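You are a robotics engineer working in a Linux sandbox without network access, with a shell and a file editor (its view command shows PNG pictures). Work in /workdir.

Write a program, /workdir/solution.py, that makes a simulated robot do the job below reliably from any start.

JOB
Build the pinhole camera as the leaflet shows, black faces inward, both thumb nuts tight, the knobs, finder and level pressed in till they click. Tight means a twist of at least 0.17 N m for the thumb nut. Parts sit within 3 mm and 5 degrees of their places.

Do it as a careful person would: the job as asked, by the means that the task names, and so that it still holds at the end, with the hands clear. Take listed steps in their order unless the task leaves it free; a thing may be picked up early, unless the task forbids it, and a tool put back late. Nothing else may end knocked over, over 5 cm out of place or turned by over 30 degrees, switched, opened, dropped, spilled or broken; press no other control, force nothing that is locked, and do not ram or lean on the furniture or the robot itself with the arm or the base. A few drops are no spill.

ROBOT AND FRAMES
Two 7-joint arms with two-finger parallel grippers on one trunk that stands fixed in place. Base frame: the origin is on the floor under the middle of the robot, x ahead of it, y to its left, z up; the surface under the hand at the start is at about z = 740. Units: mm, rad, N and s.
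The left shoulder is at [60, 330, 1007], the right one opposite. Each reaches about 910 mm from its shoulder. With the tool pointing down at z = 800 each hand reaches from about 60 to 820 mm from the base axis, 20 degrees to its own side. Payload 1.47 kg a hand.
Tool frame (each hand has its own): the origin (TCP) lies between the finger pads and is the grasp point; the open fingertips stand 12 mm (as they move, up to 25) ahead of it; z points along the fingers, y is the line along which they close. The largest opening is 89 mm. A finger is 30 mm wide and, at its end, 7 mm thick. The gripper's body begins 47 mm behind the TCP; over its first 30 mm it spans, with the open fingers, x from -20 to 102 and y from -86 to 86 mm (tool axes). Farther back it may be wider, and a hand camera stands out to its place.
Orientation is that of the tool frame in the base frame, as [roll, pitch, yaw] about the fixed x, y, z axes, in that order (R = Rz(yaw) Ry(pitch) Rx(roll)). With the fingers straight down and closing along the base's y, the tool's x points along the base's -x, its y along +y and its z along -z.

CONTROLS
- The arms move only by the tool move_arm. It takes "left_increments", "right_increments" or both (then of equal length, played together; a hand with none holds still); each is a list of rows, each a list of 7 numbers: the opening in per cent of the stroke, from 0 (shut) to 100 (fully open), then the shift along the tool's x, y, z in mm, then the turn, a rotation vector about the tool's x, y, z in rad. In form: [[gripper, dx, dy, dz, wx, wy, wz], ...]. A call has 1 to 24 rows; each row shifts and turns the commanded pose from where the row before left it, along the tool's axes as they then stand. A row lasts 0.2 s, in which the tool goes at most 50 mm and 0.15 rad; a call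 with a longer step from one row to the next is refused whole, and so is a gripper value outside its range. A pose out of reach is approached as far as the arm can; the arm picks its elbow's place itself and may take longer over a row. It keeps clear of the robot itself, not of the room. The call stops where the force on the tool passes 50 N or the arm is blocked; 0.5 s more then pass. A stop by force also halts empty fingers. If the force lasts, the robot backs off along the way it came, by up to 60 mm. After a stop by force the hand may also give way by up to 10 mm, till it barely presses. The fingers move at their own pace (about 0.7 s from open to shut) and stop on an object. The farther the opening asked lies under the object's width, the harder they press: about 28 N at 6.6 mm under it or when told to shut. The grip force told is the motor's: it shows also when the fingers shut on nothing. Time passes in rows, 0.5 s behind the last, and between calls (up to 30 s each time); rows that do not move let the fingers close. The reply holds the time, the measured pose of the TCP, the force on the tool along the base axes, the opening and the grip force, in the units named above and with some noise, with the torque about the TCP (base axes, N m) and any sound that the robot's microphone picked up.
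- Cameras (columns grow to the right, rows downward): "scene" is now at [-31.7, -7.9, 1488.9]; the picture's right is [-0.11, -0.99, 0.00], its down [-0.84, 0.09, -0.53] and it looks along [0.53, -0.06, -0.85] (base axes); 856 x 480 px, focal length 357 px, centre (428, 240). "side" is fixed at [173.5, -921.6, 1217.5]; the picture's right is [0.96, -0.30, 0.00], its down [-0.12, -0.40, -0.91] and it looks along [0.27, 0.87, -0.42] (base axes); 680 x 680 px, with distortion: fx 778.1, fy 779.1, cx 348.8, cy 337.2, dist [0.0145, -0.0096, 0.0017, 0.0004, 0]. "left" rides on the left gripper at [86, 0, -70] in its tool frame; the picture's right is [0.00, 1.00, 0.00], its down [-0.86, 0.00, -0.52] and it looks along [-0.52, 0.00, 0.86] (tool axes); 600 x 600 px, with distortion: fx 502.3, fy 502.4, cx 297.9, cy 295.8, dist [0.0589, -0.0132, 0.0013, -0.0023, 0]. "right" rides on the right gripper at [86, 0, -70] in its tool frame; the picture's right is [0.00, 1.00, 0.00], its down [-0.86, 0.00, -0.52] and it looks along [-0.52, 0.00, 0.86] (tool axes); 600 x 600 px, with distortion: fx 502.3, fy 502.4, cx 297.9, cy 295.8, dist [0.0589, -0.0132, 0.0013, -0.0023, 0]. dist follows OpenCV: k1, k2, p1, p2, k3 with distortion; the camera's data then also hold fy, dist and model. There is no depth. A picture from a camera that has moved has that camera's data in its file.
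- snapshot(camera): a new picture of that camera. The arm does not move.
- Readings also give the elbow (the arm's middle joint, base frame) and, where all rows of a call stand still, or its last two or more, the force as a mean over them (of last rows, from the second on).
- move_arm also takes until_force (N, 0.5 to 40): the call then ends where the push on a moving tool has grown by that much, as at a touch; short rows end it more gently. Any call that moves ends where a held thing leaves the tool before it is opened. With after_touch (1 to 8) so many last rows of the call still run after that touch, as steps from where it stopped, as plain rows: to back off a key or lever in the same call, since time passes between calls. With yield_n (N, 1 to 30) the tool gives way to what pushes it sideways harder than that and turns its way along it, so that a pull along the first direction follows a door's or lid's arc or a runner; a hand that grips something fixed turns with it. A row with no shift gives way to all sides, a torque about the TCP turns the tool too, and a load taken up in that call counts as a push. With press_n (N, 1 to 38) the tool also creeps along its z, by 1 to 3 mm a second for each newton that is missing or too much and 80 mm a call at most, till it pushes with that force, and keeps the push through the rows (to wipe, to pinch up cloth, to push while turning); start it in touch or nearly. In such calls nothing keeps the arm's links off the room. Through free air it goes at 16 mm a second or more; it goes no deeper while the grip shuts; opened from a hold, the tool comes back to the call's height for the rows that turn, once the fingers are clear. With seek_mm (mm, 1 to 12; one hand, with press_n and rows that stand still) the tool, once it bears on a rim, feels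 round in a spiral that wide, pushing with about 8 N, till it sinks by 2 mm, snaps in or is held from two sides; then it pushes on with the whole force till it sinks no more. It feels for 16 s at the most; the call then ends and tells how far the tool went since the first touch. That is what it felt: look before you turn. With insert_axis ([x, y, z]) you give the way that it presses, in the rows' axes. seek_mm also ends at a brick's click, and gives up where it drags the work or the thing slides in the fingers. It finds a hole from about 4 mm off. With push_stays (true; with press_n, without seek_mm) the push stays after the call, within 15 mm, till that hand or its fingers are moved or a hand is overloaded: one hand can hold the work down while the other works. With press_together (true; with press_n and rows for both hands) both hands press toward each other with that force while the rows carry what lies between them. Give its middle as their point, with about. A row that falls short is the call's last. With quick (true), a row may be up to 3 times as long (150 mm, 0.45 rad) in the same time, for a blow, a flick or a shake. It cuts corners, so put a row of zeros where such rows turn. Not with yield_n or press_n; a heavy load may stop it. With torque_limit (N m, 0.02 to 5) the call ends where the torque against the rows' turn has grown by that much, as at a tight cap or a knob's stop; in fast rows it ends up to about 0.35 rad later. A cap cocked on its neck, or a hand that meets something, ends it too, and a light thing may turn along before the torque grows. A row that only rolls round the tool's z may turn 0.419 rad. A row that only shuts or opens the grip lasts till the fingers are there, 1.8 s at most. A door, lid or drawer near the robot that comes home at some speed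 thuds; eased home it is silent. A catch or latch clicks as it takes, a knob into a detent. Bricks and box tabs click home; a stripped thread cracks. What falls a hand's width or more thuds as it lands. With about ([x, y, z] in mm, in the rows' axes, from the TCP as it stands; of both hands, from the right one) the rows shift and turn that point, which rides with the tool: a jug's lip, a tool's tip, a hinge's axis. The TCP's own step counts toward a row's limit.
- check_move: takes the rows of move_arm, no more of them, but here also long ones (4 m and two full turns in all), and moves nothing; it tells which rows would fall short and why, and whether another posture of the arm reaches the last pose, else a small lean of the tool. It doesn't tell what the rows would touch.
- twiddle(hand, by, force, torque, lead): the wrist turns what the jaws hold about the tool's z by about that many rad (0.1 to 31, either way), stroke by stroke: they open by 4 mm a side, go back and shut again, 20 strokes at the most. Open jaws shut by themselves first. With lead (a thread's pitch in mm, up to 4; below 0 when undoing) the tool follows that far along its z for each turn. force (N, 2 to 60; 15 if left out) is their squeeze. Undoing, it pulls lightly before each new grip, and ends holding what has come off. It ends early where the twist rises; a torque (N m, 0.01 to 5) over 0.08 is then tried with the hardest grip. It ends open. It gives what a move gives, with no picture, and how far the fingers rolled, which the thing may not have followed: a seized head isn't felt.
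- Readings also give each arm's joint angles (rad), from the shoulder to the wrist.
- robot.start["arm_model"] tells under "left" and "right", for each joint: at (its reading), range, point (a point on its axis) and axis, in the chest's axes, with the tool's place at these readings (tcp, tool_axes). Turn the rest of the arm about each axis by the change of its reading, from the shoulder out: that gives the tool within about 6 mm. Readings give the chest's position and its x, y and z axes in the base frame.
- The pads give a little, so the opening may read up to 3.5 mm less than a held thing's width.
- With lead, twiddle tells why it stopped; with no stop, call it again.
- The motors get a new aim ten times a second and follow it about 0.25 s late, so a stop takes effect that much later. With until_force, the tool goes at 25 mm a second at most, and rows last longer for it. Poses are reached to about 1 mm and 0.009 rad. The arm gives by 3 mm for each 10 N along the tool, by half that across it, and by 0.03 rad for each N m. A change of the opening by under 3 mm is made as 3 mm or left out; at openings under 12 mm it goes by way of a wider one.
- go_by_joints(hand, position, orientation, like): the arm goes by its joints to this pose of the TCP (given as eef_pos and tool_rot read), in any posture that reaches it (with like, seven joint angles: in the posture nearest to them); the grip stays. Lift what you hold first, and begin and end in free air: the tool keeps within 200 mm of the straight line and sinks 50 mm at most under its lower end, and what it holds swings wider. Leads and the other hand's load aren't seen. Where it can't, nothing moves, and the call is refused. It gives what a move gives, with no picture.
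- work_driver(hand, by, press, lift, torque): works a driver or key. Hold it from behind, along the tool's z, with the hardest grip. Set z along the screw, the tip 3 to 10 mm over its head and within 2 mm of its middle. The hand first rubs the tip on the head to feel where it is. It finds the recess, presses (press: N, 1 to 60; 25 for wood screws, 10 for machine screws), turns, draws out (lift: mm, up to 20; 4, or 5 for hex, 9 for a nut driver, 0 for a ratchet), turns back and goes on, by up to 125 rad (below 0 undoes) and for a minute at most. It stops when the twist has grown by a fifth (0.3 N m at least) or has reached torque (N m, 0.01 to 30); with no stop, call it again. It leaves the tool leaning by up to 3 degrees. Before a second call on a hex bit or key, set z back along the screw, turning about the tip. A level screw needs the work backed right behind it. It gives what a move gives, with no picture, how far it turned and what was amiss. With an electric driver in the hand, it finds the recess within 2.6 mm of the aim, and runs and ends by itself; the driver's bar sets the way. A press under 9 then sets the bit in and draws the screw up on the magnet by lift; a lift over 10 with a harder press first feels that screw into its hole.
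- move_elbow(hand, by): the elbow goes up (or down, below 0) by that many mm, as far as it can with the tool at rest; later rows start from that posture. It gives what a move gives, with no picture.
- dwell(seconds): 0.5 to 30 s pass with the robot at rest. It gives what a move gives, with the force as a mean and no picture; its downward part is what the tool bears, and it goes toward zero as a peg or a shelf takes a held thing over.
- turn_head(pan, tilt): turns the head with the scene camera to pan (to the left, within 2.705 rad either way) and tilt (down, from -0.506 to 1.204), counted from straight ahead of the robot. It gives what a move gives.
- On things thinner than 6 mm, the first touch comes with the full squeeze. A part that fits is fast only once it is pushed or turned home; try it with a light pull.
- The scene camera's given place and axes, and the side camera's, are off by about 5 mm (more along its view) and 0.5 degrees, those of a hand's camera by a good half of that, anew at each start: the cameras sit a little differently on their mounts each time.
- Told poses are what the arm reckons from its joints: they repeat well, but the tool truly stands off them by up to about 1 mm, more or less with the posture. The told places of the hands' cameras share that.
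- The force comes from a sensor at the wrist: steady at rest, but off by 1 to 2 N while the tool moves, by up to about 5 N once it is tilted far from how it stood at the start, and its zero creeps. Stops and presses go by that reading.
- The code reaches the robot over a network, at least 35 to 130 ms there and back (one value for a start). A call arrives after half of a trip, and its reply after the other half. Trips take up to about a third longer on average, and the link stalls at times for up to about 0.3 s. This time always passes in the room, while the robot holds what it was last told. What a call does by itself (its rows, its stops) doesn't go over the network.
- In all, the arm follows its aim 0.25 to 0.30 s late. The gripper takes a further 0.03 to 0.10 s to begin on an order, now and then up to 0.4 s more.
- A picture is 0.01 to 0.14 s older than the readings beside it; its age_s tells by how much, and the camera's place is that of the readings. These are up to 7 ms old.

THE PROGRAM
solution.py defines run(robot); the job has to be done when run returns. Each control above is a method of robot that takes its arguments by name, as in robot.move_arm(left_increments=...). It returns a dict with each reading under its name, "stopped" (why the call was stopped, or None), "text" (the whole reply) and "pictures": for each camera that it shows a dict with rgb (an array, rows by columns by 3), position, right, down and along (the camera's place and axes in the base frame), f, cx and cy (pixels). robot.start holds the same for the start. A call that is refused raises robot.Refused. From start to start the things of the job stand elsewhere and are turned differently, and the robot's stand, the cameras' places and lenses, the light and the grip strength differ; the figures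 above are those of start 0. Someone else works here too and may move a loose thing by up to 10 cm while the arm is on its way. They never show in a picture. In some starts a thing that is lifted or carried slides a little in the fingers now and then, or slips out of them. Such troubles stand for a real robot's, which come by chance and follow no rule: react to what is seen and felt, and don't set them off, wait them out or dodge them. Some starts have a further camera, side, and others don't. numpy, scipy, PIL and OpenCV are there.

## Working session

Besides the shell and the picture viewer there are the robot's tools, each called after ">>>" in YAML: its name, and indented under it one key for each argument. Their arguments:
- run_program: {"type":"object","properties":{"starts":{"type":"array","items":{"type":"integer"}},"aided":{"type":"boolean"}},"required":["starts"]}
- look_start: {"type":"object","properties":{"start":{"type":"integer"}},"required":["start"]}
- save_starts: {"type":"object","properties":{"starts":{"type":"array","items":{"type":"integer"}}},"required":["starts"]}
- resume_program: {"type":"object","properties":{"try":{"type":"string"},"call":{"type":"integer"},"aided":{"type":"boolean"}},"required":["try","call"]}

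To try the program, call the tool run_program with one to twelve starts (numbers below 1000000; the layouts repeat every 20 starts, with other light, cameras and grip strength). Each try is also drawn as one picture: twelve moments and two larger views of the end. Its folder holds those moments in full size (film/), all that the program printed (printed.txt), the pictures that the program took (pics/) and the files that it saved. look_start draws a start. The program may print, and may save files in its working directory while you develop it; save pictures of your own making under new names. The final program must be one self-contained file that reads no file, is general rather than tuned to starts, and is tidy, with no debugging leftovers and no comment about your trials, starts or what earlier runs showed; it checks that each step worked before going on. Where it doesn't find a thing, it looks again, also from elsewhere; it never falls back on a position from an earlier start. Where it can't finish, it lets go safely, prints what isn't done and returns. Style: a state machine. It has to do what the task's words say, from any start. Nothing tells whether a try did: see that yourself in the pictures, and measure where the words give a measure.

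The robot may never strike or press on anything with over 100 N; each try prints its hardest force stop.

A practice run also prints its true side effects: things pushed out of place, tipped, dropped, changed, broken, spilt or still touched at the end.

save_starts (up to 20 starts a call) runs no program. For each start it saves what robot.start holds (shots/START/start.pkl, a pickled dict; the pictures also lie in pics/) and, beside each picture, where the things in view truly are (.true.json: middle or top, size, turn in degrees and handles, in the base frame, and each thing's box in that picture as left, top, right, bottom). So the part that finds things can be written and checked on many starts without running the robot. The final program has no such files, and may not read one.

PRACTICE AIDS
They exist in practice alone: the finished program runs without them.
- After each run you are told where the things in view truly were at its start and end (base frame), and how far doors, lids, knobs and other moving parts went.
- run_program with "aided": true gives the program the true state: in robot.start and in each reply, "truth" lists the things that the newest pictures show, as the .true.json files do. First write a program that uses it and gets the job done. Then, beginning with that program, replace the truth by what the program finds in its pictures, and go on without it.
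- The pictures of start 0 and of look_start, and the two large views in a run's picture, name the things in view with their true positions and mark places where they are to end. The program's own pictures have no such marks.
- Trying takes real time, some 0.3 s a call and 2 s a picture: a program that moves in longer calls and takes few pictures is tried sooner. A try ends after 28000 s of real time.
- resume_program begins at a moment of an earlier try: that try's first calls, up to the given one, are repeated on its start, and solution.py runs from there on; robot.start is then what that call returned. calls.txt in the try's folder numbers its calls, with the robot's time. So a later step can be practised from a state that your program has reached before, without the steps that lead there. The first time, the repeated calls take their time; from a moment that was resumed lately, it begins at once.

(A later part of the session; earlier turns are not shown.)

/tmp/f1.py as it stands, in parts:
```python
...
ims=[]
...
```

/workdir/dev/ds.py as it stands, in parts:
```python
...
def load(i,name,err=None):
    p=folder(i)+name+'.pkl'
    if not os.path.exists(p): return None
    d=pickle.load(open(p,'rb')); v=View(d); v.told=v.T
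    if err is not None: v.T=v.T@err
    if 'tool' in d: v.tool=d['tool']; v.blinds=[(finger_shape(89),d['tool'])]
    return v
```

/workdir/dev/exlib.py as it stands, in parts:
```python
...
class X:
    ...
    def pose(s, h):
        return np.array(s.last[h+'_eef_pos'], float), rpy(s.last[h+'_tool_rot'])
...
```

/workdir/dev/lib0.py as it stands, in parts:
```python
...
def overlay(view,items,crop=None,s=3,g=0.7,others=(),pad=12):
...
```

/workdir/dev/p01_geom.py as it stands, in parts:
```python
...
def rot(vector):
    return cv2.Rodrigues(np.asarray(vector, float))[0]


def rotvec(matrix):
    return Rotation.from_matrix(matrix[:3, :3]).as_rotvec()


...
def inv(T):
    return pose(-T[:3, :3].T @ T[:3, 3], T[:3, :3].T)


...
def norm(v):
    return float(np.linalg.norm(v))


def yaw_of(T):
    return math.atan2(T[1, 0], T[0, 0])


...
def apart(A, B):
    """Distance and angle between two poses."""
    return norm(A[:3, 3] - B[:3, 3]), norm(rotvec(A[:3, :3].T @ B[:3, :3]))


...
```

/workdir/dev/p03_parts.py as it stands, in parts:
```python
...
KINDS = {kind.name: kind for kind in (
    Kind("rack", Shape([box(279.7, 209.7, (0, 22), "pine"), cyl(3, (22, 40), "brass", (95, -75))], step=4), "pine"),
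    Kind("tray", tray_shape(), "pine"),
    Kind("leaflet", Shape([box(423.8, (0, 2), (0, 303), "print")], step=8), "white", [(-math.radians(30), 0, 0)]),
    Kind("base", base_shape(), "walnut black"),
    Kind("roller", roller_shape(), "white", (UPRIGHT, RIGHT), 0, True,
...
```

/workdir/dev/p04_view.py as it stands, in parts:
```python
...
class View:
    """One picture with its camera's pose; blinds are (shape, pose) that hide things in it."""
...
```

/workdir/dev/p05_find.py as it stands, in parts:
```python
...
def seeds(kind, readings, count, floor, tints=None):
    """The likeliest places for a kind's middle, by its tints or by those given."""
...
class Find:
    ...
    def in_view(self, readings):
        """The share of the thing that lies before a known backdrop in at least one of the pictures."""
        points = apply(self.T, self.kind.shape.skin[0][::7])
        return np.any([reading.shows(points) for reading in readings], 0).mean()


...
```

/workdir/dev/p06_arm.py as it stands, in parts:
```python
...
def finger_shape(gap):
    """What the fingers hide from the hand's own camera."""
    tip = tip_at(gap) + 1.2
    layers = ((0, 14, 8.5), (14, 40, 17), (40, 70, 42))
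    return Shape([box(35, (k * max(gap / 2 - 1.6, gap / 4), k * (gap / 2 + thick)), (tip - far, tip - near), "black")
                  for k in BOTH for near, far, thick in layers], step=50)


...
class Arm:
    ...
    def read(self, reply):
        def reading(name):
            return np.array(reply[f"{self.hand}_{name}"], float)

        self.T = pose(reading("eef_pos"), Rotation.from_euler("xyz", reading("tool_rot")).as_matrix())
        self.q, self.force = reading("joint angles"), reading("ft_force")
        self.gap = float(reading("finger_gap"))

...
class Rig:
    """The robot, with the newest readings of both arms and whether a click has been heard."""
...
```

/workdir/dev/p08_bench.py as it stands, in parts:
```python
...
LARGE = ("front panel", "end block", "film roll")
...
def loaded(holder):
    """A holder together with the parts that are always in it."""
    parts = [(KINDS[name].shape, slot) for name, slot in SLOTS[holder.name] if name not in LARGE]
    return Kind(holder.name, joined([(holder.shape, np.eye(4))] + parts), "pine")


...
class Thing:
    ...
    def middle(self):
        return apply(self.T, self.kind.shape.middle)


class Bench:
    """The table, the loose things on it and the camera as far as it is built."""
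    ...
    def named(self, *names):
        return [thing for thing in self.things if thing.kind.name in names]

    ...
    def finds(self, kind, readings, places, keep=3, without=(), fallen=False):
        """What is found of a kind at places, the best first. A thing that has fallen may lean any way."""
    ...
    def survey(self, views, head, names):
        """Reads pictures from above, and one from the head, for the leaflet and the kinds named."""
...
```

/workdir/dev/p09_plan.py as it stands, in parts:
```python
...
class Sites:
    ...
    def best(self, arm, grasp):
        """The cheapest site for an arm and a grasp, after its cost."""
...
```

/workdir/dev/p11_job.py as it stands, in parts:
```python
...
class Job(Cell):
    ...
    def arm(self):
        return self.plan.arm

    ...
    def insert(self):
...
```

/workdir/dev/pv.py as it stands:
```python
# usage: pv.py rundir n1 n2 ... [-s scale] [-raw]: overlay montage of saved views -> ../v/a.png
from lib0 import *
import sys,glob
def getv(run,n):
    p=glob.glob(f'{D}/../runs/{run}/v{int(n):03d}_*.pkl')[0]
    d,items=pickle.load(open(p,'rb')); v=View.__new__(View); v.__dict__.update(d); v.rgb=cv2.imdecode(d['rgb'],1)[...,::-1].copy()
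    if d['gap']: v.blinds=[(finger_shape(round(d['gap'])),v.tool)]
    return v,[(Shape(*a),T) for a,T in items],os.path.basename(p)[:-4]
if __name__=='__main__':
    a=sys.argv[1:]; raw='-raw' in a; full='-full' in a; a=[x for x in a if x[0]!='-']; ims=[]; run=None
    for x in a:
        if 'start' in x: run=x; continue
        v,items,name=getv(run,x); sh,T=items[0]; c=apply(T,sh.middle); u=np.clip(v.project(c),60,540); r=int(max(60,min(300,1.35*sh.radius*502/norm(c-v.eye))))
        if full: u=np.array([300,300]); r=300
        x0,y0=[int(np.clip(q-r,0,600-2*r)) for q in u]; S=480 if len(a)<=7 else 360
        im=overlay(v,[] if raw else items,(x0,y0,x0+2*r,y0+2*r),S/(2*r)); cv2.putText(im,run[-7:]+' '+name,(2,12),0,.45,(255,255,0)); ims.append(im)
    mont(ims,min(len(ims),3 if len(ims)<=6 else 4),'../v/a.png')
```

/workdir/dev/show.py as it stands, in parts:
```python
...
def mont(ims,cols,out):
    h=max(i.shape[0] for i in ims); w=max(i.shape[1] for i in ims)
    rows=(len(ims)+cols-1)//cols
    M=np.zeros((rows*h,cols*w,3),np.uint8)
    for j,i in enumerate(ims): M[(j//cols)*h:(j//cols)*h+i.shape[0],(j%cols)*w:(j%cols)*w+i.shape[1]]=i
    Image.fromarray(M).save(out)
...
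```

View /workdir/v/a.png

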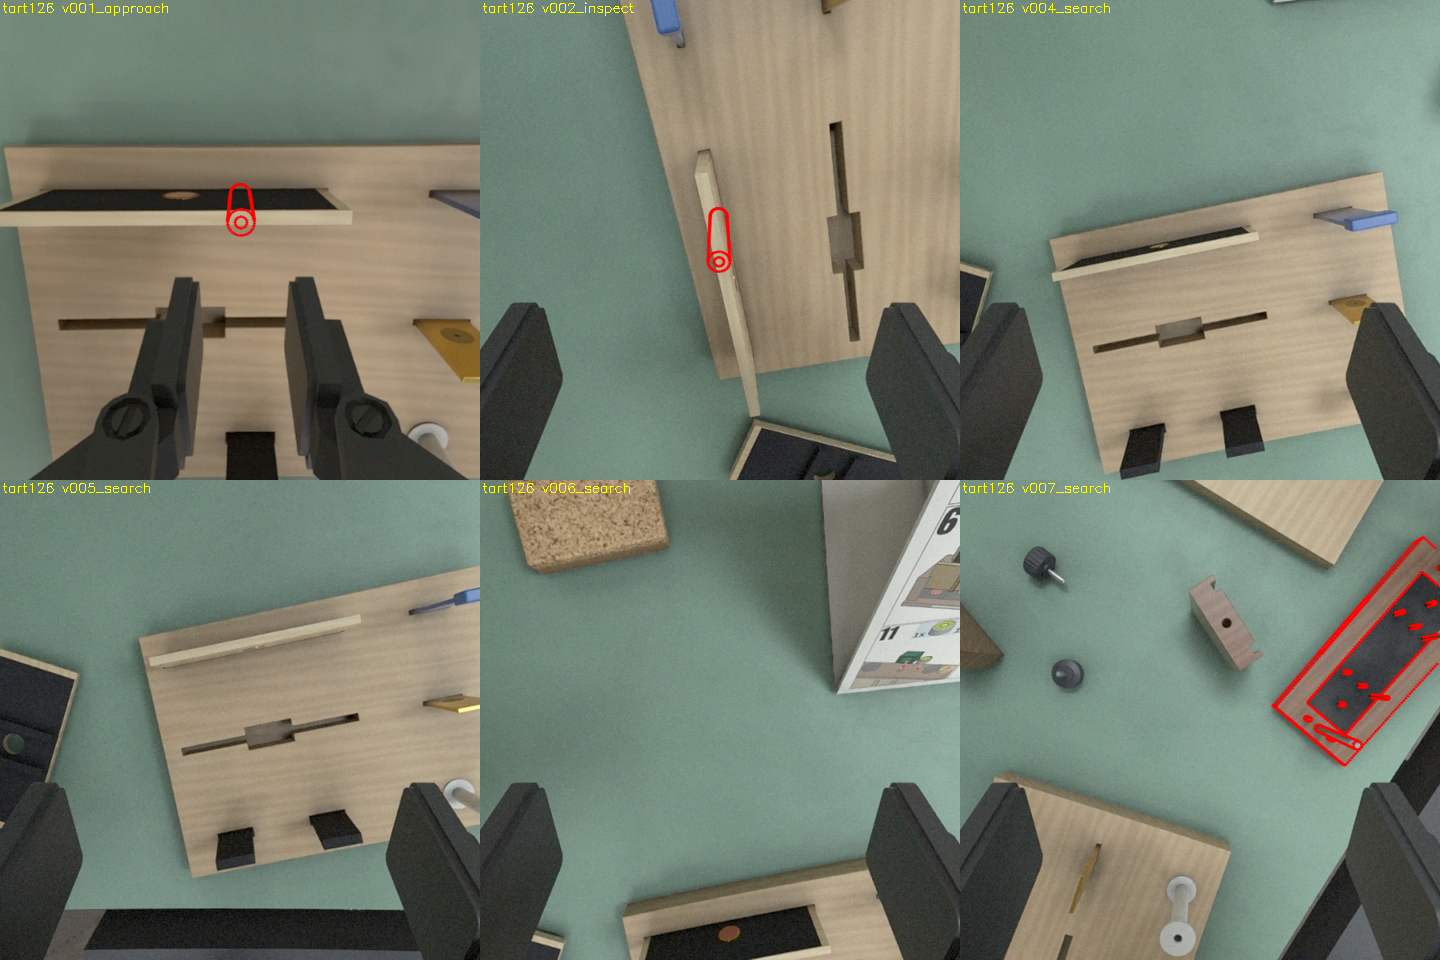

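```bash
cd /workdir/dev; export OMP_NUM_THREADS=1; cat d1.py | head -40; ls ../runs/041_start126/pics/*.png | head -14 | xargs -n1 basename | tr '\n' ' '; cat ../runs/041_start126/pics/005_left.json; grep -n "class View" -A32 p04_view.py; grep -n "def look" -A14 p06_arm.py; python pv.py 041_start125 133 134 135 136 137 138 141 142 -full -raw
```

```text
from ds import *
import sys,time
M=pickle.load(open('mounts.pkl','rb'))
REC=[]
_f=Bench.finds
def finds(self,kind,*a,**k):
    global FOUND
    import lib0; lib0.FOUND=-9; r=_f(self,kind,*a,**k); lib0.FOUND=FOUND
    REC.append((kind.name,self.missing(kind.name),r)); return [f for f in r if f.merit>FOUND]
Bench.finds=finds
def process(i):
    views=[load(i,f'{h}_{n}',M[i,h]) for h in HANDS for n in('s0','s1')]
    b=Bench(); b.survey(views,load(i,'scene'),('tray','rack','base')+LARGE); b.survey(views,load(i,'scene'),SMALL); return b,views
if __name__=='__main__':
  out={}
  for i in map(int,sys.argv[1:]):
    REC.clear(); t=time.time(); b,views=process(i); t=time.time()-t
    tr=truth_items(truth(i)); s=f'{i} {t:.0f}s cl{[(int(T[0,3]),int(T[1,3]),int(sh.hi[0])) for sh,T in b.clutter]}'
    for name,n,r in REC:
        k=KINDS[name]; s+=f' |{name[:7]}'
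        for j,f in enumerate(r[:n+1]):
            e=[(apart(f.T@Lk@pose(k.shape.middle),T@pose(k.shape.middle))) for kk,Ts in tr if kk is k for T in Ts for Lk in (k.likenesses() if name!='rack' else [np.eye(4),turn(z=math.pi)])]
            e=min(e,key=lambda x:x[0]+10*x[1]) if e else (0,0)
            if j<n: s+=f' {f.merit:.2f}'+(f'!{e[0]:.0f}/{math.degrees(e[1]):.0f}' if e[0]>6 or e[1]>.2 else '')
            elif f.merit>.4: s+=f' ({f.merit:.2f})'
    print(s,[n for n in KINDS if b.missing(n)],flush=True)
    pickle.dump(([(t.kind.name,t.T) for t in b.things],[(sh.hi[0],T) for sh,T in b.clutter],b.table),open(f'/tmp/bench{i}.pkl','wb'))
000_left.png 000_right.png 000_scene.png 000_side.png 005_left.png 010_right.png 013_left.png 019_right.png 023_scene.png 027_left.png 030_left.png 034_left.png 037_left.png 045_right.png {"position": [481.4, 392.8, 1280.1], "right": [-0.0003, -1.0, 0.0003], "down": [-1.0, 0.0003, -0.0023], "along": [0.0023, -0.0003, -1.0], "f": 502.3, "cx": 297.9, "cy": 295.8, "fy": 502.4, "dist": [0.0589, -0.0132, 0.0013, -0.0023, 0], "model": "radial", "age_s": 0.085}6:class View:
7-    """One picture with its camera's pose; blinds are (shape, pose) that hide things in it."""
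8-
9-    def __init__(self, picture):
10-        self.rgb = np.asarray(picture["rgb"])
11-        axes = np.column_stack([picture["right"], picture["down"], picture["along"]])
12-        self.T, self.tool = pose(picture["position"], Rotation.from_matrix(axes).as_matrix()), None
13-        self.focal = np.array([picture["f"], picture.get("fy", picture["f"])], float)
14-        self.centre = np.array([picture["cx"], picture["cy"]], float)
15-        self.dist = np.asarray(picture.get("dist", np.zeros(5)), float)
16-        self.size = np.array(self.rgb.shape[1::-1])
17-        self.blinds = []
18-
19-    @property
20-    def eye(self):
21-        return self.T[:3, 3]
22-
23-    @functools.cached_property
24-    def tones(self):
25-        """The picture in linear light, smoothed a little and scaled to a middle of one."""
26-        smooth = cv2.GaussianBlur(LINEAR[self.rgb], (0, 0), 0.7)
27-        return smooth / max(0.03, np.median(smooth[::8, ::8, 1]))
28-
29-    @functools.cached_property
30-    def ridges(self):
31-        """For eight directions, how clear an edge with that normal is near each pixel (0 to 255)."""
32-        gx, gy = (cv2.Sobel(self.tones, -1, *order, scale=1 / 8) for order in ((1, 0), (0, 1)))
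33-        xx, xy, yy = ((a * b).sum(2) for a, b in ((gx, gx), (gx, gy), (gy, gy)))
34-        scale = 50 / (self.tones.mean(2) + 0.06) ** 0.7
35-        slopes = [scale * np.sqrt(np.abs(c * c * xx + 2 * c * s * xy + s * s * yy))
36-                  for c, s in ((math.cos(k * math.pi / 8), math.sin(k * math.pi / 8)) for k in range(8))]
37-        clear = (np.maximum(slopes[k] - 1.3 * slopes[k - 4] - 1, 0) for k in range(8))
38-        return np.array([cv2.blur(cv2.dilate((255 * c / (c + 4)).astype(np.uint8), None), (3, 3)) for c in clear])
221:    def look(self):
222-        view = View(self.rig.robot.snapshot(camera=self.hand)["pictures"][self.hand])
223-        view.T, view.tool = self.T @ self.mount, self.T
224-        view.blinds = [(finger_shape(round(self.gap)), view.tool)]
225-        return view
226-
227-    def balls(self):
228-        """The hand, as it is about to be opened, and its load as balls in the tool frame."""
229-        points, radii = hand_balls(round(max(self.gap, self.grip * STROKE / 100)))
230-        few = (radii > 0) | (np.arange(len(radii)) % 3 == 0)
231-        held = apply(self.load[1], self.load[0].points[::4]) if self.load else np.zeros((0, 3))
232-        return np.vstack([points[few], held]), np.concatenate([radii[few], np.zeros(len(held))])
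233-
234-
235-class Rig:
```

View /workdir/v/a.png

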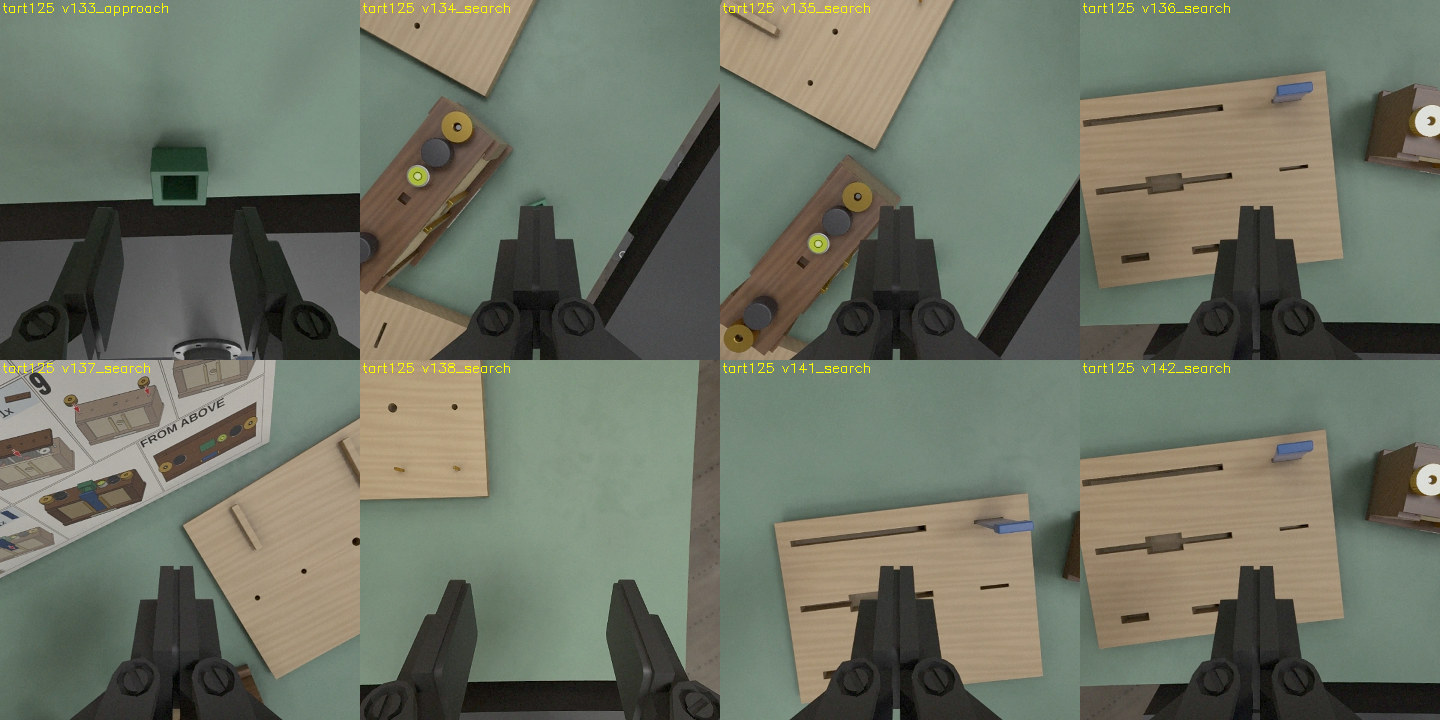

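```bash
cd /workdir/dev; export OMP_NUM_THREADS=1; grep -n "mount" p06_arm.py; grep -n "def viewpoint" -A10 p06_arm.py; grep -n "def sees" -B6 -A5 p04_view.py; cat > /tmp/k1.py <<'E'
import sys; sys.path.insert(0,'/tmp')
from f1 import *
import json
from PIL import Image
def pic(p):
    d=json.load(open(p[:-4]+'.json')); d['rgb']=np.array(Image.open(p).convert('RGB')); return View(d)
def overview(run,cal=True):
    j=ck(run,0); fs=sorted(f for f in glob.glob(f'/workdir/runs/{run}/pics/*.png') if '/000_' not in f); k=next(i for i,f in enumerate(fs) if 'scene' in f)
    nominal={a.hand:a.mount for a in Rig(type('R',(),{'start':_START})()).arms}; views=[]
    for f in fs[:k]:
        v=pic(f); arm=[a for a in j.arms if a.hand in os.path.basename(f)][0]; v.tool=v.T@inv(nominal[arm.hand]); v.blinds=[(finger_shape(89),v.tool)]
        if cal: v.T=v.tool@arm.mount
        views.append(v)
    return j,views,pic(fs[k])
if __name__=='__main__':
  for run in sys.argv[1:]:
    j,views,head=overview(run); b=j.bench; b.things=[t for t in b.things if t.kind.name in('base','leaflet','prop')]; b.clutter=[]
    rs=[b.read(v) for v in views]
    for name in ('tray','rack'):
        kind=KINDS[name]; t=time.time(); pl=seeds(kind,rs,4,b.floor); fs=b.finds(loaded(kind),rs,pl)
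        print(run,name,np.round(pl)[:,:2].tolist(),'%.0fs'%(time.time()-t))
        for f in fs: print('   ',f.middle,'yaw %.0f m %.2f p %.2f s %.2f h %.2f ev %.0f inview %.2f'%(yaw_of(f.T)*57.3,f.merit,f.purity,f.support,f.halo,f.evidence,f.in_view(rs)))
        if name=='tray':
            for v in views: ims.append(overlay(v,[(f.kind.shape,f.T) for f in fs],(0,0,600,600),0.7))
  mont(ims,4,'/workdir/v/a.png')
E
python /tmp/k1.py 041_start126 -q
```

```text
129:    T is the measured pose and aim the commanded one. mount is the camera's pose in the tool frame;
141:        self.mount = inv(self.T) @ View(start["pictures"][hand]).T
219:        return camera @ inv(self.mount)
223:        view.T, view.tool = self.T @ self.mount, self.T
215:    def viewpoint(self, target, far, heading, lean=0.0):
216-        """The tool's pose for the camera to see target. The camera stands out from the hand toward
217-        heading; with no lean it looks straight down, and with a lean it looks back at the hand's side."""
218-        camera = pose(target) @ turn(z=heading - QUARTER) @ turn(x=math.pi - lean) @ shift(z=-far)
219-        return camera @ inv(self.mount)
220-
221-    def look(self):
222-        view = View(self.rig.robot.snapshot(camera=self.hand)["pictures"][self.hand])
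223-        view.T, view.tool = self.T @ self.mount, self.T
224-        view.blinds = [(finger_shape(round(self.gap)), view.tool)]
225-        return view
60-        rays = self.rays(pixels)
61-        return self.eye + rays * ((z - self.eye[2]) / np.minimum(rays[..., 2], -1e-3))[..., None]
62-
63-    def within(self, pixels, margin=4):
64-        return ((pixels >= margin) & (pixels < self.size - margin)).all(-1)
65-
66:    def sees(self, P, solids=(), grow=0.0):
67-        """Which points lie in the picture with nothing of solids or the blinds before them."""
68-        seen = self.within(self.project(P))
69-        rays = P - self.eye
70-        reach = 1 - 0.5 / np.linalg.norm(rays, axis=1)
71-        for group, margin in ((solids, grow), (self.blinds, 0.0)):Traceback (most recent call last):
  File "/tmp/k1.py", line 17, in <module>
    j,views,head=overview(run); b=j.bench; b.things=[t for t in b.things if t.kind.name in('base','leaflet','prop')]; b.clutter=[]
                 ~~~~~~~~^^^^^
  File "/tmp/k1.py", line 9, in overview
    nominal={a.hand:a.mount for a in Rig(type('R',(),{'start':_START})()).arms}; views=[]
                                                              ^^^^^^
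NameError: name '_START' is not defined. Did you mean: 'NUT_START'?
```

View /workdir/v/a.png

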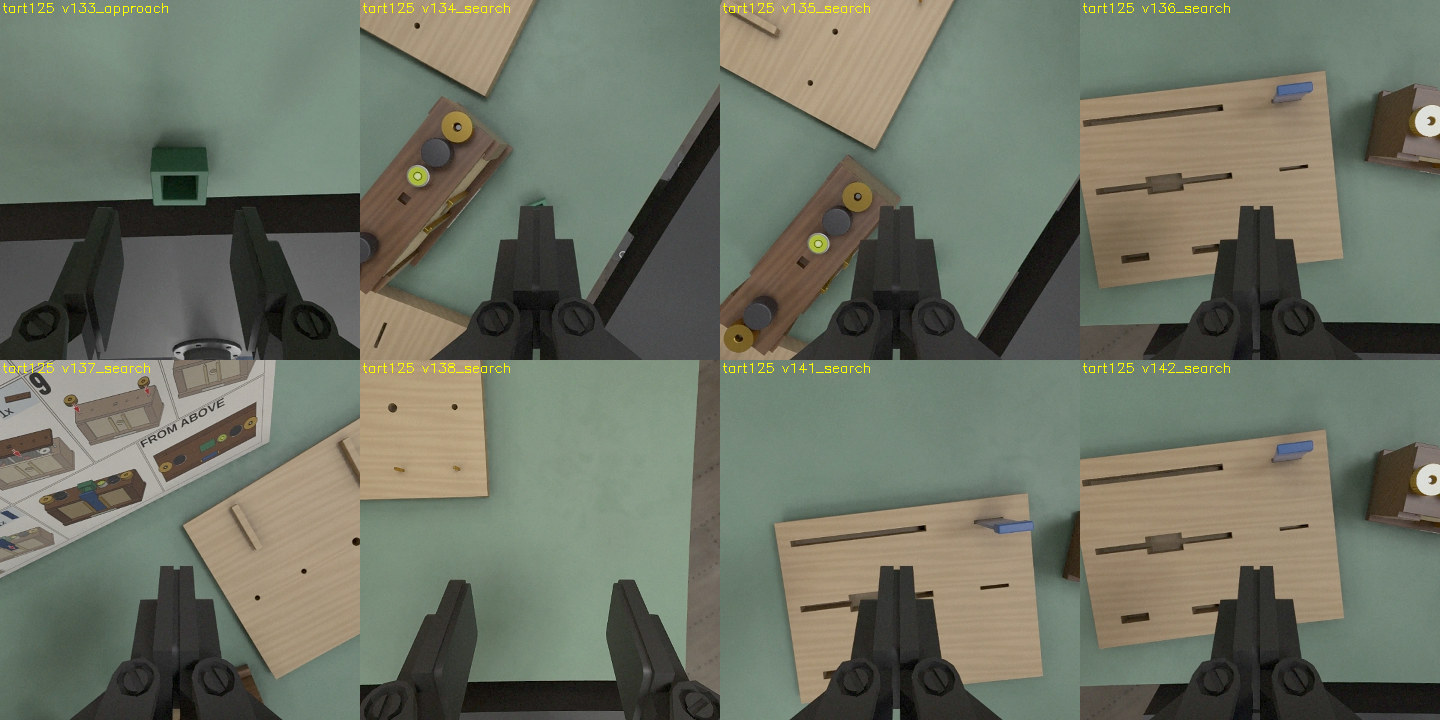

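```bash
cd /workdir/dev; export OMP_NUM_THREADS=1; sed -i "s/{'start':_START}/{'start':j.robot.start}/" /tmp/k1.py; python /tmp/k1.py 041_start126 -q
```

```text
041_start126 tray [[381.0, 225.0], [428.0, -289.0], [776.0, 427.0]] 1s
    [ 453.19 -285.45  780.86] yaw -89 m 1.44 p 0.72 s 0.72 h -1.09 ev 175 inview 1.00
    [375.77 232.27 781.  ] yaw 101 m 1.07 p 0.70 s 0.37 h -0.82 ev 27 inview 1.00
041_start126 rack [[388.0, 225.0], [423.0, -286.0], [774.0, 426.0]] 0s
    [373.88 247.46 789.96] yaw -79 m 1.56 p 0.92 s 0.64 h -1.12 ev 141 inview 1.00
    [ 454.24 -296.29  790.  ] yaw -90 m 0.74 p 0.53 s 0.22 h -0.95 ev -20 inview 1.00
```

View /workdir/v/a.png

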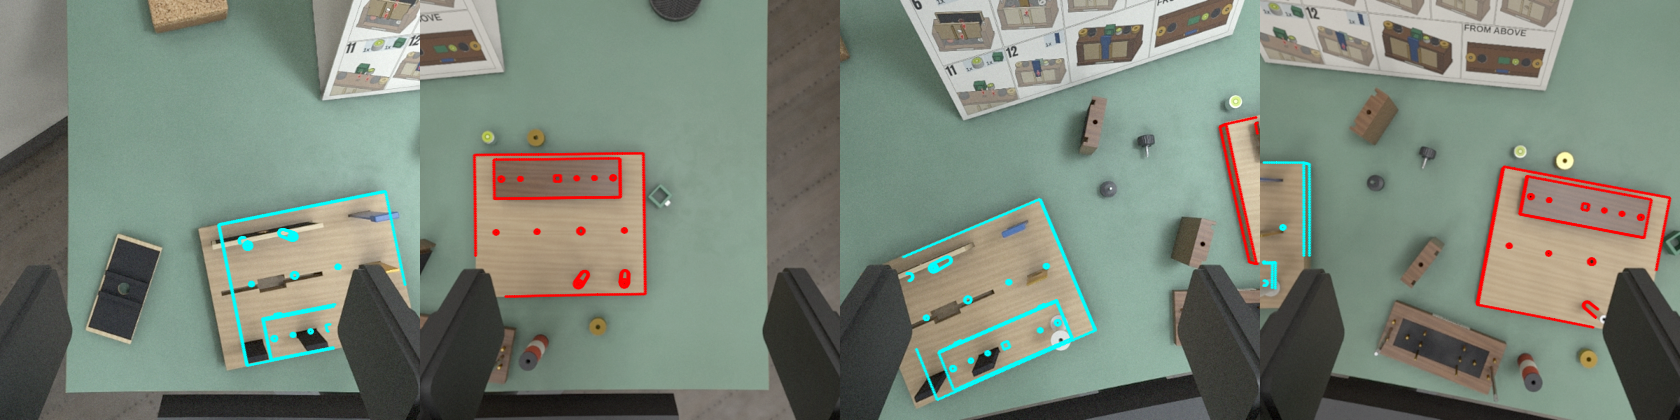

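```bash
cd /workdir/dev; export OMP_NUM_THREADS=1; cat > /tmp/k2.py <<'E'
import sys; sys.path.insert(0,'/tmp')
from k1 import *
G=Bench.finds.__globals__; _bo=G['best_of']
def bo(fs):
    r=_bo(fs)
    if V: print('  ',r.kind.name,[('%.0f,%.0f/%.0f m%.2f s%.2f'%(*f.middle[:2],yaw_of(f.T)*57.3,f.merit,f.support))+'*'*(f is r) for f in fs])
    return r
G['best_of']=bo; V='-v' in sys.argv
order=('rack','tray') if '-r' in sys.argv else ('tray','rack')
for run in [a for a in sys.argv[1:] if a[0]!='-']:
    try: j,views,head=overview(run)
    except Exception as e: print(run,'skip',repr(e)[:40]); continue
    b=j.bench; ref={t.kind.name:t.T for t in b.things}; b.things=[b.base]; b.clutter=[]; rec=[]
    G['note']=lambda *a: rec.append(a) if a[0]=='seek' else None
    b.survey(views,head,order)
    print(run,' | '.join('%s m%.2f s%.2f d%.0f/%.0f'%(a[1],a[4],a[6],apart(b.named(a[1])[0].T,ref[a[1]])[0],apart(b.named(a[1])[0].T,ref[a[1]])[1]*57.3) for a in rec),flush=True)
E
python /tmp/k2.py 041_start126 -q -v & python /tmp/k2.py 041_start126 -q -r -v > /tmp/o1; wait; cat /tmp/o1; grep -h "^seek tray\|^seek rack" ../runs/03[6-9]*/log.txt ../runs/04*/log.txt | awk '{k=$2 (int((NR-1)/2)%2); m=$(NF-2); s=$NF; if(m<1.3) print k, m, s}' | sort | tr '\n' ';'
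```

```text
   tray ['376,232/-79 m1.07 s0.35', '377,232/101 m1.06 s0.36*', '369,220/4 m0.71 s0.15']
   tray ['453,-285/-89 m1.44 s0.72*', '453,-285/91 m1.00 s0.42', '451,-265/-180 m0.65 s0.18']
   tray ['882,465/-2 m0.13 s0.25*', '886,459/-67 m-0.60 s0.15', '877,457/19 m-0.18 s0.16']
   rack ['374,247/-79 m1.56 s0.64*', '374,247/101 m1.23 s0.43', '362,246/-15 m0.56 s0.11']
   rack ['917,486/-64 m-0.99 s0.01*', '937,430/-180 m-0.95 s0.05', '853,466/-26 m-0.46 s0.11']
041_start126 tray m1.44 s0.72 d522/169 | rack m1.56 s0.64 d3/0
   rack ['374,247/-79 m1.56 s0.64*', '374,247/101 m1.23 s0.43']
   rack ['454,-296/-90 m0.74 s0.22*', '447,-300/79 m0.54 s0.13']
   rack ['917,486/-64 m-0.99 s0.01*', '937,430/-180 m-0.95 s0.05', '853,466/-26 m-0.46 s0.11']
   tray ['453,-285/-89 m1.44 s0.72*', '453,-285/91 m1.00 s0.42', '451,-265/-180 m0.65 s0.18']
   tray ['896,470/105 m-0.83 s0.05*', '878,465/27 m-0.25 s0.13', '859,476/-135 m-0.25 s0.19']
041_start126 rack m1.56 s0.64 d3/0 | tray m1.44 s0.72 d522/169
rack0 1.16 0.35;rack0 1.19 0.44;rack0 1.28 0.39;rack1 1.13 0.48;tray0 1.12 0.42;tray0 1.13 0.44;tray0 1.14 0.40;tray0 1.14 0.43;tray0 1.15 0.43;tray0 1.16 0.44;tray0 1.16 0.44;tray0 1.16 0.45;tray0 1.17 0.49;tray0 1.17 0.49;tray0 1.18 0.46;tray0 1.18 0.51;tray0 1.18 0.53;tray0 1.19 0.47;tray0 1.20 0.50;tray0 1.21 0.51;tray0 1.22 0.54;tray0 1.23 0.51;tray0 1.24 0.51;tray0 1.24 0.55;tray0 1.25 0.48;tray0 1.25 0.53;tray0 1.27 0.54;tray0 1.27 0.56;tray0 1.27 0.60;tray0 1.29 0.57;tray0 1.29 0.60;tray0 1.29 0.61;tray1 1.10 0.38;tray1 1.26 0.54;
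```

```bash
cd /workdir/dev; export OMP_NUM_THREADS=1; cat > /tmp/k3.py <<'E'
import sys; sys.path.insert(0,'/tmp')
from k1 import *
for run in sys.argv[1:]:
  j,views,head=overview(run); b=j.bench; b.things=[t for t in b.things if t.kind.name in('base','leaflet','prop')]; b.clutter=[]
  rs=[b.read(v) for v in views]; rng=np.random.default_rng(0)
  for name in ('tray','rack'):
    kind=KINDS[name]; L=loaded(kind); pl=seeds(kind,rs,2,b.floor); best=b.finds(L,rs,pl)[0]; p0=min(pl,key=lambda p:norm(p-best.middle))
    for keep in (3,6):
        t=time.time(); out=[]
        for i in range(14):
            fs=b.finds(L,rs,[p0+rng.normal(0,8,3)*(1,1,0)],keep); out.append(fs[0].merit if fs else 0)
        print(run,name,keep,np.round(out,2),'%.1f'%((time.time()-t)/14),flush=True)
E
python /tmp/k3.py 041_start126 -q & python /tmp/k3.py 041_start125 -q >/tmp/o1; wait; cat /tmp/o1
```

```text
041_start126 tray 3 [1.44 1.44 1.44 1.44 1.44 1.44 1.44 1.44 1.44 1.44 1.44 1.44 1.44 1.44] 0.2
041_start126 tray 6 [1.44 1.44 1.44 1.44 1.44 1.44 1.44 1.44 1.44 1.44 1.44 1.44 1.44 1.44] 0.4
041_start126 rack 3 [1.56 1.56 1.56 1.56 1.56 1.56 1.56 1.56 1.56 1.56 1.56 1.56 1.56 1.56] 0.2
041_start126 rack 6 [1.56 1.56 1.56 1.56 1.56 1.56 1.56 1.56 1.56 1.56 1.56 1.56 1.56 1.56] 0.4
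041_start125 tray 3 [1.29 1.33 1.33 1.33 1.33 1.32 1.33 1.26 1.33 1.3  1.33 1.31 1.33 1.33] 0.2
041_start125 tray 6 [1.33 1.33 1.33 1.33 1.33 1.33 1.33 1.33 1.31 1.33 1.33 1.33 1.33 1.33] 0.4
041_start125 rack 3 [1.58 1.58 1.58 1.58 1.58 1.58 1.58 1.58 1.58 1.58 1.58 1.58 1.58 1.58] 0.2
041_start125 rack 6 [1.58 1.58 1.58 1.58 1.58 1.58 1.58 1.58 1.58 1.58 1.58 1.58 1.58 1.58] 0.3
```

```bash
cd /workdir/dev; export OMP_NUM_THREADS=1; cat > /tmp/k4.py <<'E'
import sys; sys.path.insert(0,'/tmp')
from k1 import *
run='041_start126'
j,views,head=overview(run,False); b=Bench(); b.survey(views,head,('tray','rack','base'))
j,views,head=overview(run,True); b.things=[j.bench.base]; b.survey(views,head,('tray','rack')+LARGE)
print([ (a.hand,(inv(n.mount)@a.mount)[:3,3],rotvec(inv(n.mount)@a.mount)*57.3) for a,n in zip(j.arms,Rig(type('R',(),{'start':j.robot.start})()).arms)])
E
python /tmp/k4.py; sed -n 1,24p ../runs/041_start126/calls.txt | cut -c1-110; sed -n 140,214p p06_arm.py
```

```text
seek leaflet [669.5 9.2 741.1] -1.45 1.58 0.87 0.71
seek tray [455.7 -287.1 780.9] 1.00 1.19 0.72 0.46
seek rack [376.4 249.4 790.0] 1.00 1.47 0.92 0.55
seek base [277.3 -122.7 790.2] 1.00 1.55 0.89 0.66
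seek leaflet [667.2 11.4 741.3] -1.49 1.50 0.86 0.64
seek tray [453.2 -285.4 780.9] 1.00 1.44 0.72 0.72
seek rack [373.9 247.5 790.0] 1.00 1.56 0.92 0.64
seek front panel [359.2 516.3 749.0] 0.00 1.50 0.81 0.68
seek end block [399.0 -72.2 775.0] 1.00 1.41 0.80 0.61
seek end block [587.6 36.9 772.9] -0.00 1.36 0.78 0.58
seek film roll [272.9 -251.8 772.5] 1.00 1.56 0.78 0.77
[('left', array([-1.16,  1.18,  0.88]), array([-0.16,  0.36, -0.05])), ('right', array([-2.1 ,  1.61, -4.32]), array([-0.1 ,  0.07,  0.14]))]
1 0.1 s check_move
2 3.5 s move_arm
3 6.9 s move_arm
4 6.9 s snapshot
5 7.0 s check_move
6 10.2 s move_arm
7 13.1 s move_arm
8 13.2 s snapshot
9 13.2 s check_move
10 15.8 s move_arm
11 15.8 s snapshot
12 15.9 s check_move
13 18.2 s move_arm
14 18.3 s check_move
15 20.7 s move_arm
16 20.7 s snapshot
17 20.8 s check_move
18 23.3 s move_arm
19 23.3 s snapshot
20 27.3 s check_move
21 31.6 s move_arm
22 31.7 s snapshot
23 31.8 s check_move
24 35.5 s move_arm
        self.load, self.load_width, self.way_back = None, 0.0, []
        self.mount = inv(self.T) @ View(start["pictures"][hand]).T

    def read(self, reply):
        def reading(name):
            return np.array(reply[f"{self.hand}_{name}"], float)

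        self.T = pose(reading("eef_pos"), Rotation.from_euler("xyz", reading("tool_rot")).as_matrix())
        self.q, self.force = reading("joint angles"), reading("ft_force")
        self.gap = float(reading("finger_gap"))

    def rows(self, path, stride, swing):
        rows, here = [], self.aim
        for goal in path:
            far, angle = apart(here, goal)
            for T in between(here, goal, math.ceil(max(far / stride, angle / swing) - 1e-4)):
                step, here = inv(here) @ T, T
                rows.append([self.grip, *step[:3, 3].tolist(), *rotvec(step).tolist()])
        return rows

    def call(self, name, **arguments):
        """Runs a control that leaves the commanded pose about where the tool ends."""
        reply, self.parked = self.rig.call(name, **arguments), False
        self.stopped = reply["stopped"]
        turned = apart(self.aim, self.T)[1] > 0.015
        self.aim = self.T if turned else pose(self.T[:3, 3], self.aim[:3, :3])
        if self.load and self.gap < self.load_width - 1.6:
            self.load = None
            raise Trouble("the part has slipped out of the fingers")
        return reply

    def play(self, rows, **options):
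        return self.call("move_arm", **{self.hand + "_increments": rows}, **options)

    def follow(self, path, stride=46.0, swing=0.145, rest=0, **options):
        """Moves through the poses of path; tells whether it came to the end unstopped."""
        still = [[self.grip] + [0.0] * 6]
        rows = self.rows(path, stride, swing) + still * rest or still
        calls = math.ceil(len(rows) / 24)
        for part in np.array_split(np.array(rows), calls):
            if self.play(part.tolist(), **options)["stopped"]:
                return False
        far, angle = apart(path[-1], self.T)
        if far < 2.5 and angle < 0.02:
            self.aim = path[-1]
        return far < 6 and angle < 0.05

    def reaches(self, path):
        """Asks the robot whether the arm can follow a path from where it is."""
        rows = self.rows(path, 1e3, 2.0) or [[self.grip] + [0.0] * 6]
        try:
            reply = self.rig.robot.check_move(**{self.hand + "_increments": rows})
        except self.rig.robot.Refused:
            return False
        return not any("fall short" in key for key in reply)

    def settle(self, goal, point=(0, 0, 0), within=0.55):
        """Brings the tool to goal, most exactly at a point that is given in the tool frame."""
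        force = self.force
        for _ in range(4):
            miss = apply(goal, point) - apply(self.T, point)
            swing = rotvec(goal[:3, :3] @ self.T[:3, :3].T)
            swing = np.where(np.abs(swing) > 0.0058, swing, 0)
            if np.abs(miss).max() < within and not swing.any() or norm(self.force - force) > 6:
                return
            R = rot(swing)
            miss -= (R - np.eye(3)) @ self.T[:3, :3] @ point
            aim = pose(self.aim[:3, 3] + np.round(miss), R @ self.aim[:3, :3])
            self.follow([aim], stride=10, swing=0.05, rest=1)

    def set_gap(self, gap):
        aim, self.grip = self.aim, min(100.0, max(0.0, 100 * gap / STROKE))
        self.play([[self.grip] + [0.0] * 6])
        self.aim = aim
```

```bash
cd /workdir/dev; export OMP_NUM_THREADS=1; cat > /tmp/k5.py <<'E'
import sys; sys.path.insert(0,'/tmp')
from k1 import *
G=Bench.finds.__globals__; _bo=G['best_of']; R=[]
def bo(fs):
    r=_bo(fs); R.append([('%.0f,%.0f/%.0f m%.2f s%.2f'%(*f.middle[:2],yaw_of(f.T)*57.3,f.merit,f.support))+'*'*(f is r) for f in fs]); return r
G['best_of']=bo
run='041_start126'; j,views,head=overview(run,True); rng=np.random.default_rng(int(sys.argv[1])); Ts=[v.T for v in views]; b=j.bench; keep=[t for t in b.things if t.kind.name in('base','leaflet','prop')]; b.clutter=[]
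for i in range(9):
    for v,T in zip(views,Ts): v.T=T@pose(rng.normal(0,.5,3),rot(rng.normal(0,.0012,3)))
    b.things=list(keep); R.clear(); b.survey(views,head,('tray',)); t=b.named('tray')[0]
    print(i,t.T[:2,3],R if t.T[1,3]>0 else [r for r in R if ',-' in r[0]],flush=True)
E
python /tmp/k5.py 1 -q > /tmp/o1 & python /tmp/k5.py 2 -q; wait; cat /tmp/o1
```

```text
0 [ 452.82 -285.98] [['453,-286/-89 m1.32 s0.60*', '453,-285/90 m0.95 s0.37', '446,-278/-96 m0.84 s0.20']]
1 [ 453.77 -285.8 ] [['454,-286/-89 m1.38 s0.66*', '454,-285/90 m0.99 s0.41', '447,-276/-98 m0.79 s0.18']]
2 [ 453.5  -285.61] [['453,-286/-89 m1.30 s0.59*', '454,-285/90 m0.97 s0.37', '457,-277/-156 m0.46 s0.07']]
3 [ 452.79 -286.25] [['453,-286/-89 m1.41 s0.69*', '453,-286/91 m0.99 s0.41', '454,-266/-180 m0.63 s0.19']]
4 [ 454.45 -286.2 ] [['454,-286/-89 m1.44 s0.72*', '455,-286/91 m1.01 s0.42', '449,-275/-102 m0.71 s0.15']]
5 [ 453.46 -285.36] [['453,-286/-89 m1.41 s0.69*', '454,-286/90 m1.00 s0.41', '450,-266/-180 m0.61 s0.19']]
6 [ 453.03 -284.9 ] [['453,-285/-89 m1.32 s0.60*', '450,-283/88 m0.80 s0.24', '449,-270/-145 m0.45 s0.08']]
7 [ 452.83 -285.43] [['453,-285/-89 m1.39 s0.67*', '445,-285/-93 m0.95 s0.28', '453,-285/91 m0.95 s0.37']]
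8 [ 453.62 -286.62] [['454,-286/-89 m1.40 s0.67*', '454,-286/91 m0.98 s0.40', '454,-282/-80 m0.77 s0.17']]
0 [ 453.17 -285.61] [['453,-285/-89 m1.42 s0.70*', '453,-285/91 m0.98 s0.40', '448,-272/-103 m0.70 s0.15']]
1 [ 454.57 -286.68] [['455,-287/-89 m1.33 s0.61*', '455,-287/91 m0.91 s0.33', '446,-280/-95 m0.86 s0.22']]
2 [ 453.56 -285.77] [['453,-286/-89 m1.37 s0.65*', '453,-285/91 m0.95 s0.38', '445,-275/-99 m0.76 s0.17']]
3 [ 453.61 -285.27] [['453,-285/-89 m1.32 s0.59*', '453,-286/91 m0.94 s0.36', '452,-275/-180 m0.58 s0.11']]
4 [ 453.13 -285.01] [['453,-285/-89 m1.44 s0.72*', '453,-285/91 m1.00 s0.42', '454,-283/-84 m0.90 s0.23']]
5 [376.11 232.94] [['376,233/-78 m1.10 s0.37', '376,233/102 m1.11 s0.40*', '361,209/-169 m0.80 s0.26'], ['455,-286/-86 m0.96 s0.24', '452,-285/89 m0.81 s0.25*', '450,-270/-145 m0.44 s0.08'], ['879,455/18 m-0.18 s0.17*', '874,464/105 m-0.47 s0.13', '869,455/-66 m-0.40 s0.17']]
6 [ 453.41 -285.9 ] [['453,-286/-89 m1.40 s0.68*', '453,-286/90 m0.99 s0.40', '440,-288/-99 m0.76 s0.16']]
7 [ 452.49 -285.15] [['452,-285/-89 m1.41 s0.69*', '453,-285/90 m0.99 s0.41']]
8 [ 454.33 -285.46] [['454,-285/-89 m1.37 s0.63*', '454,-285/91 m0.93 s0.34']]
```

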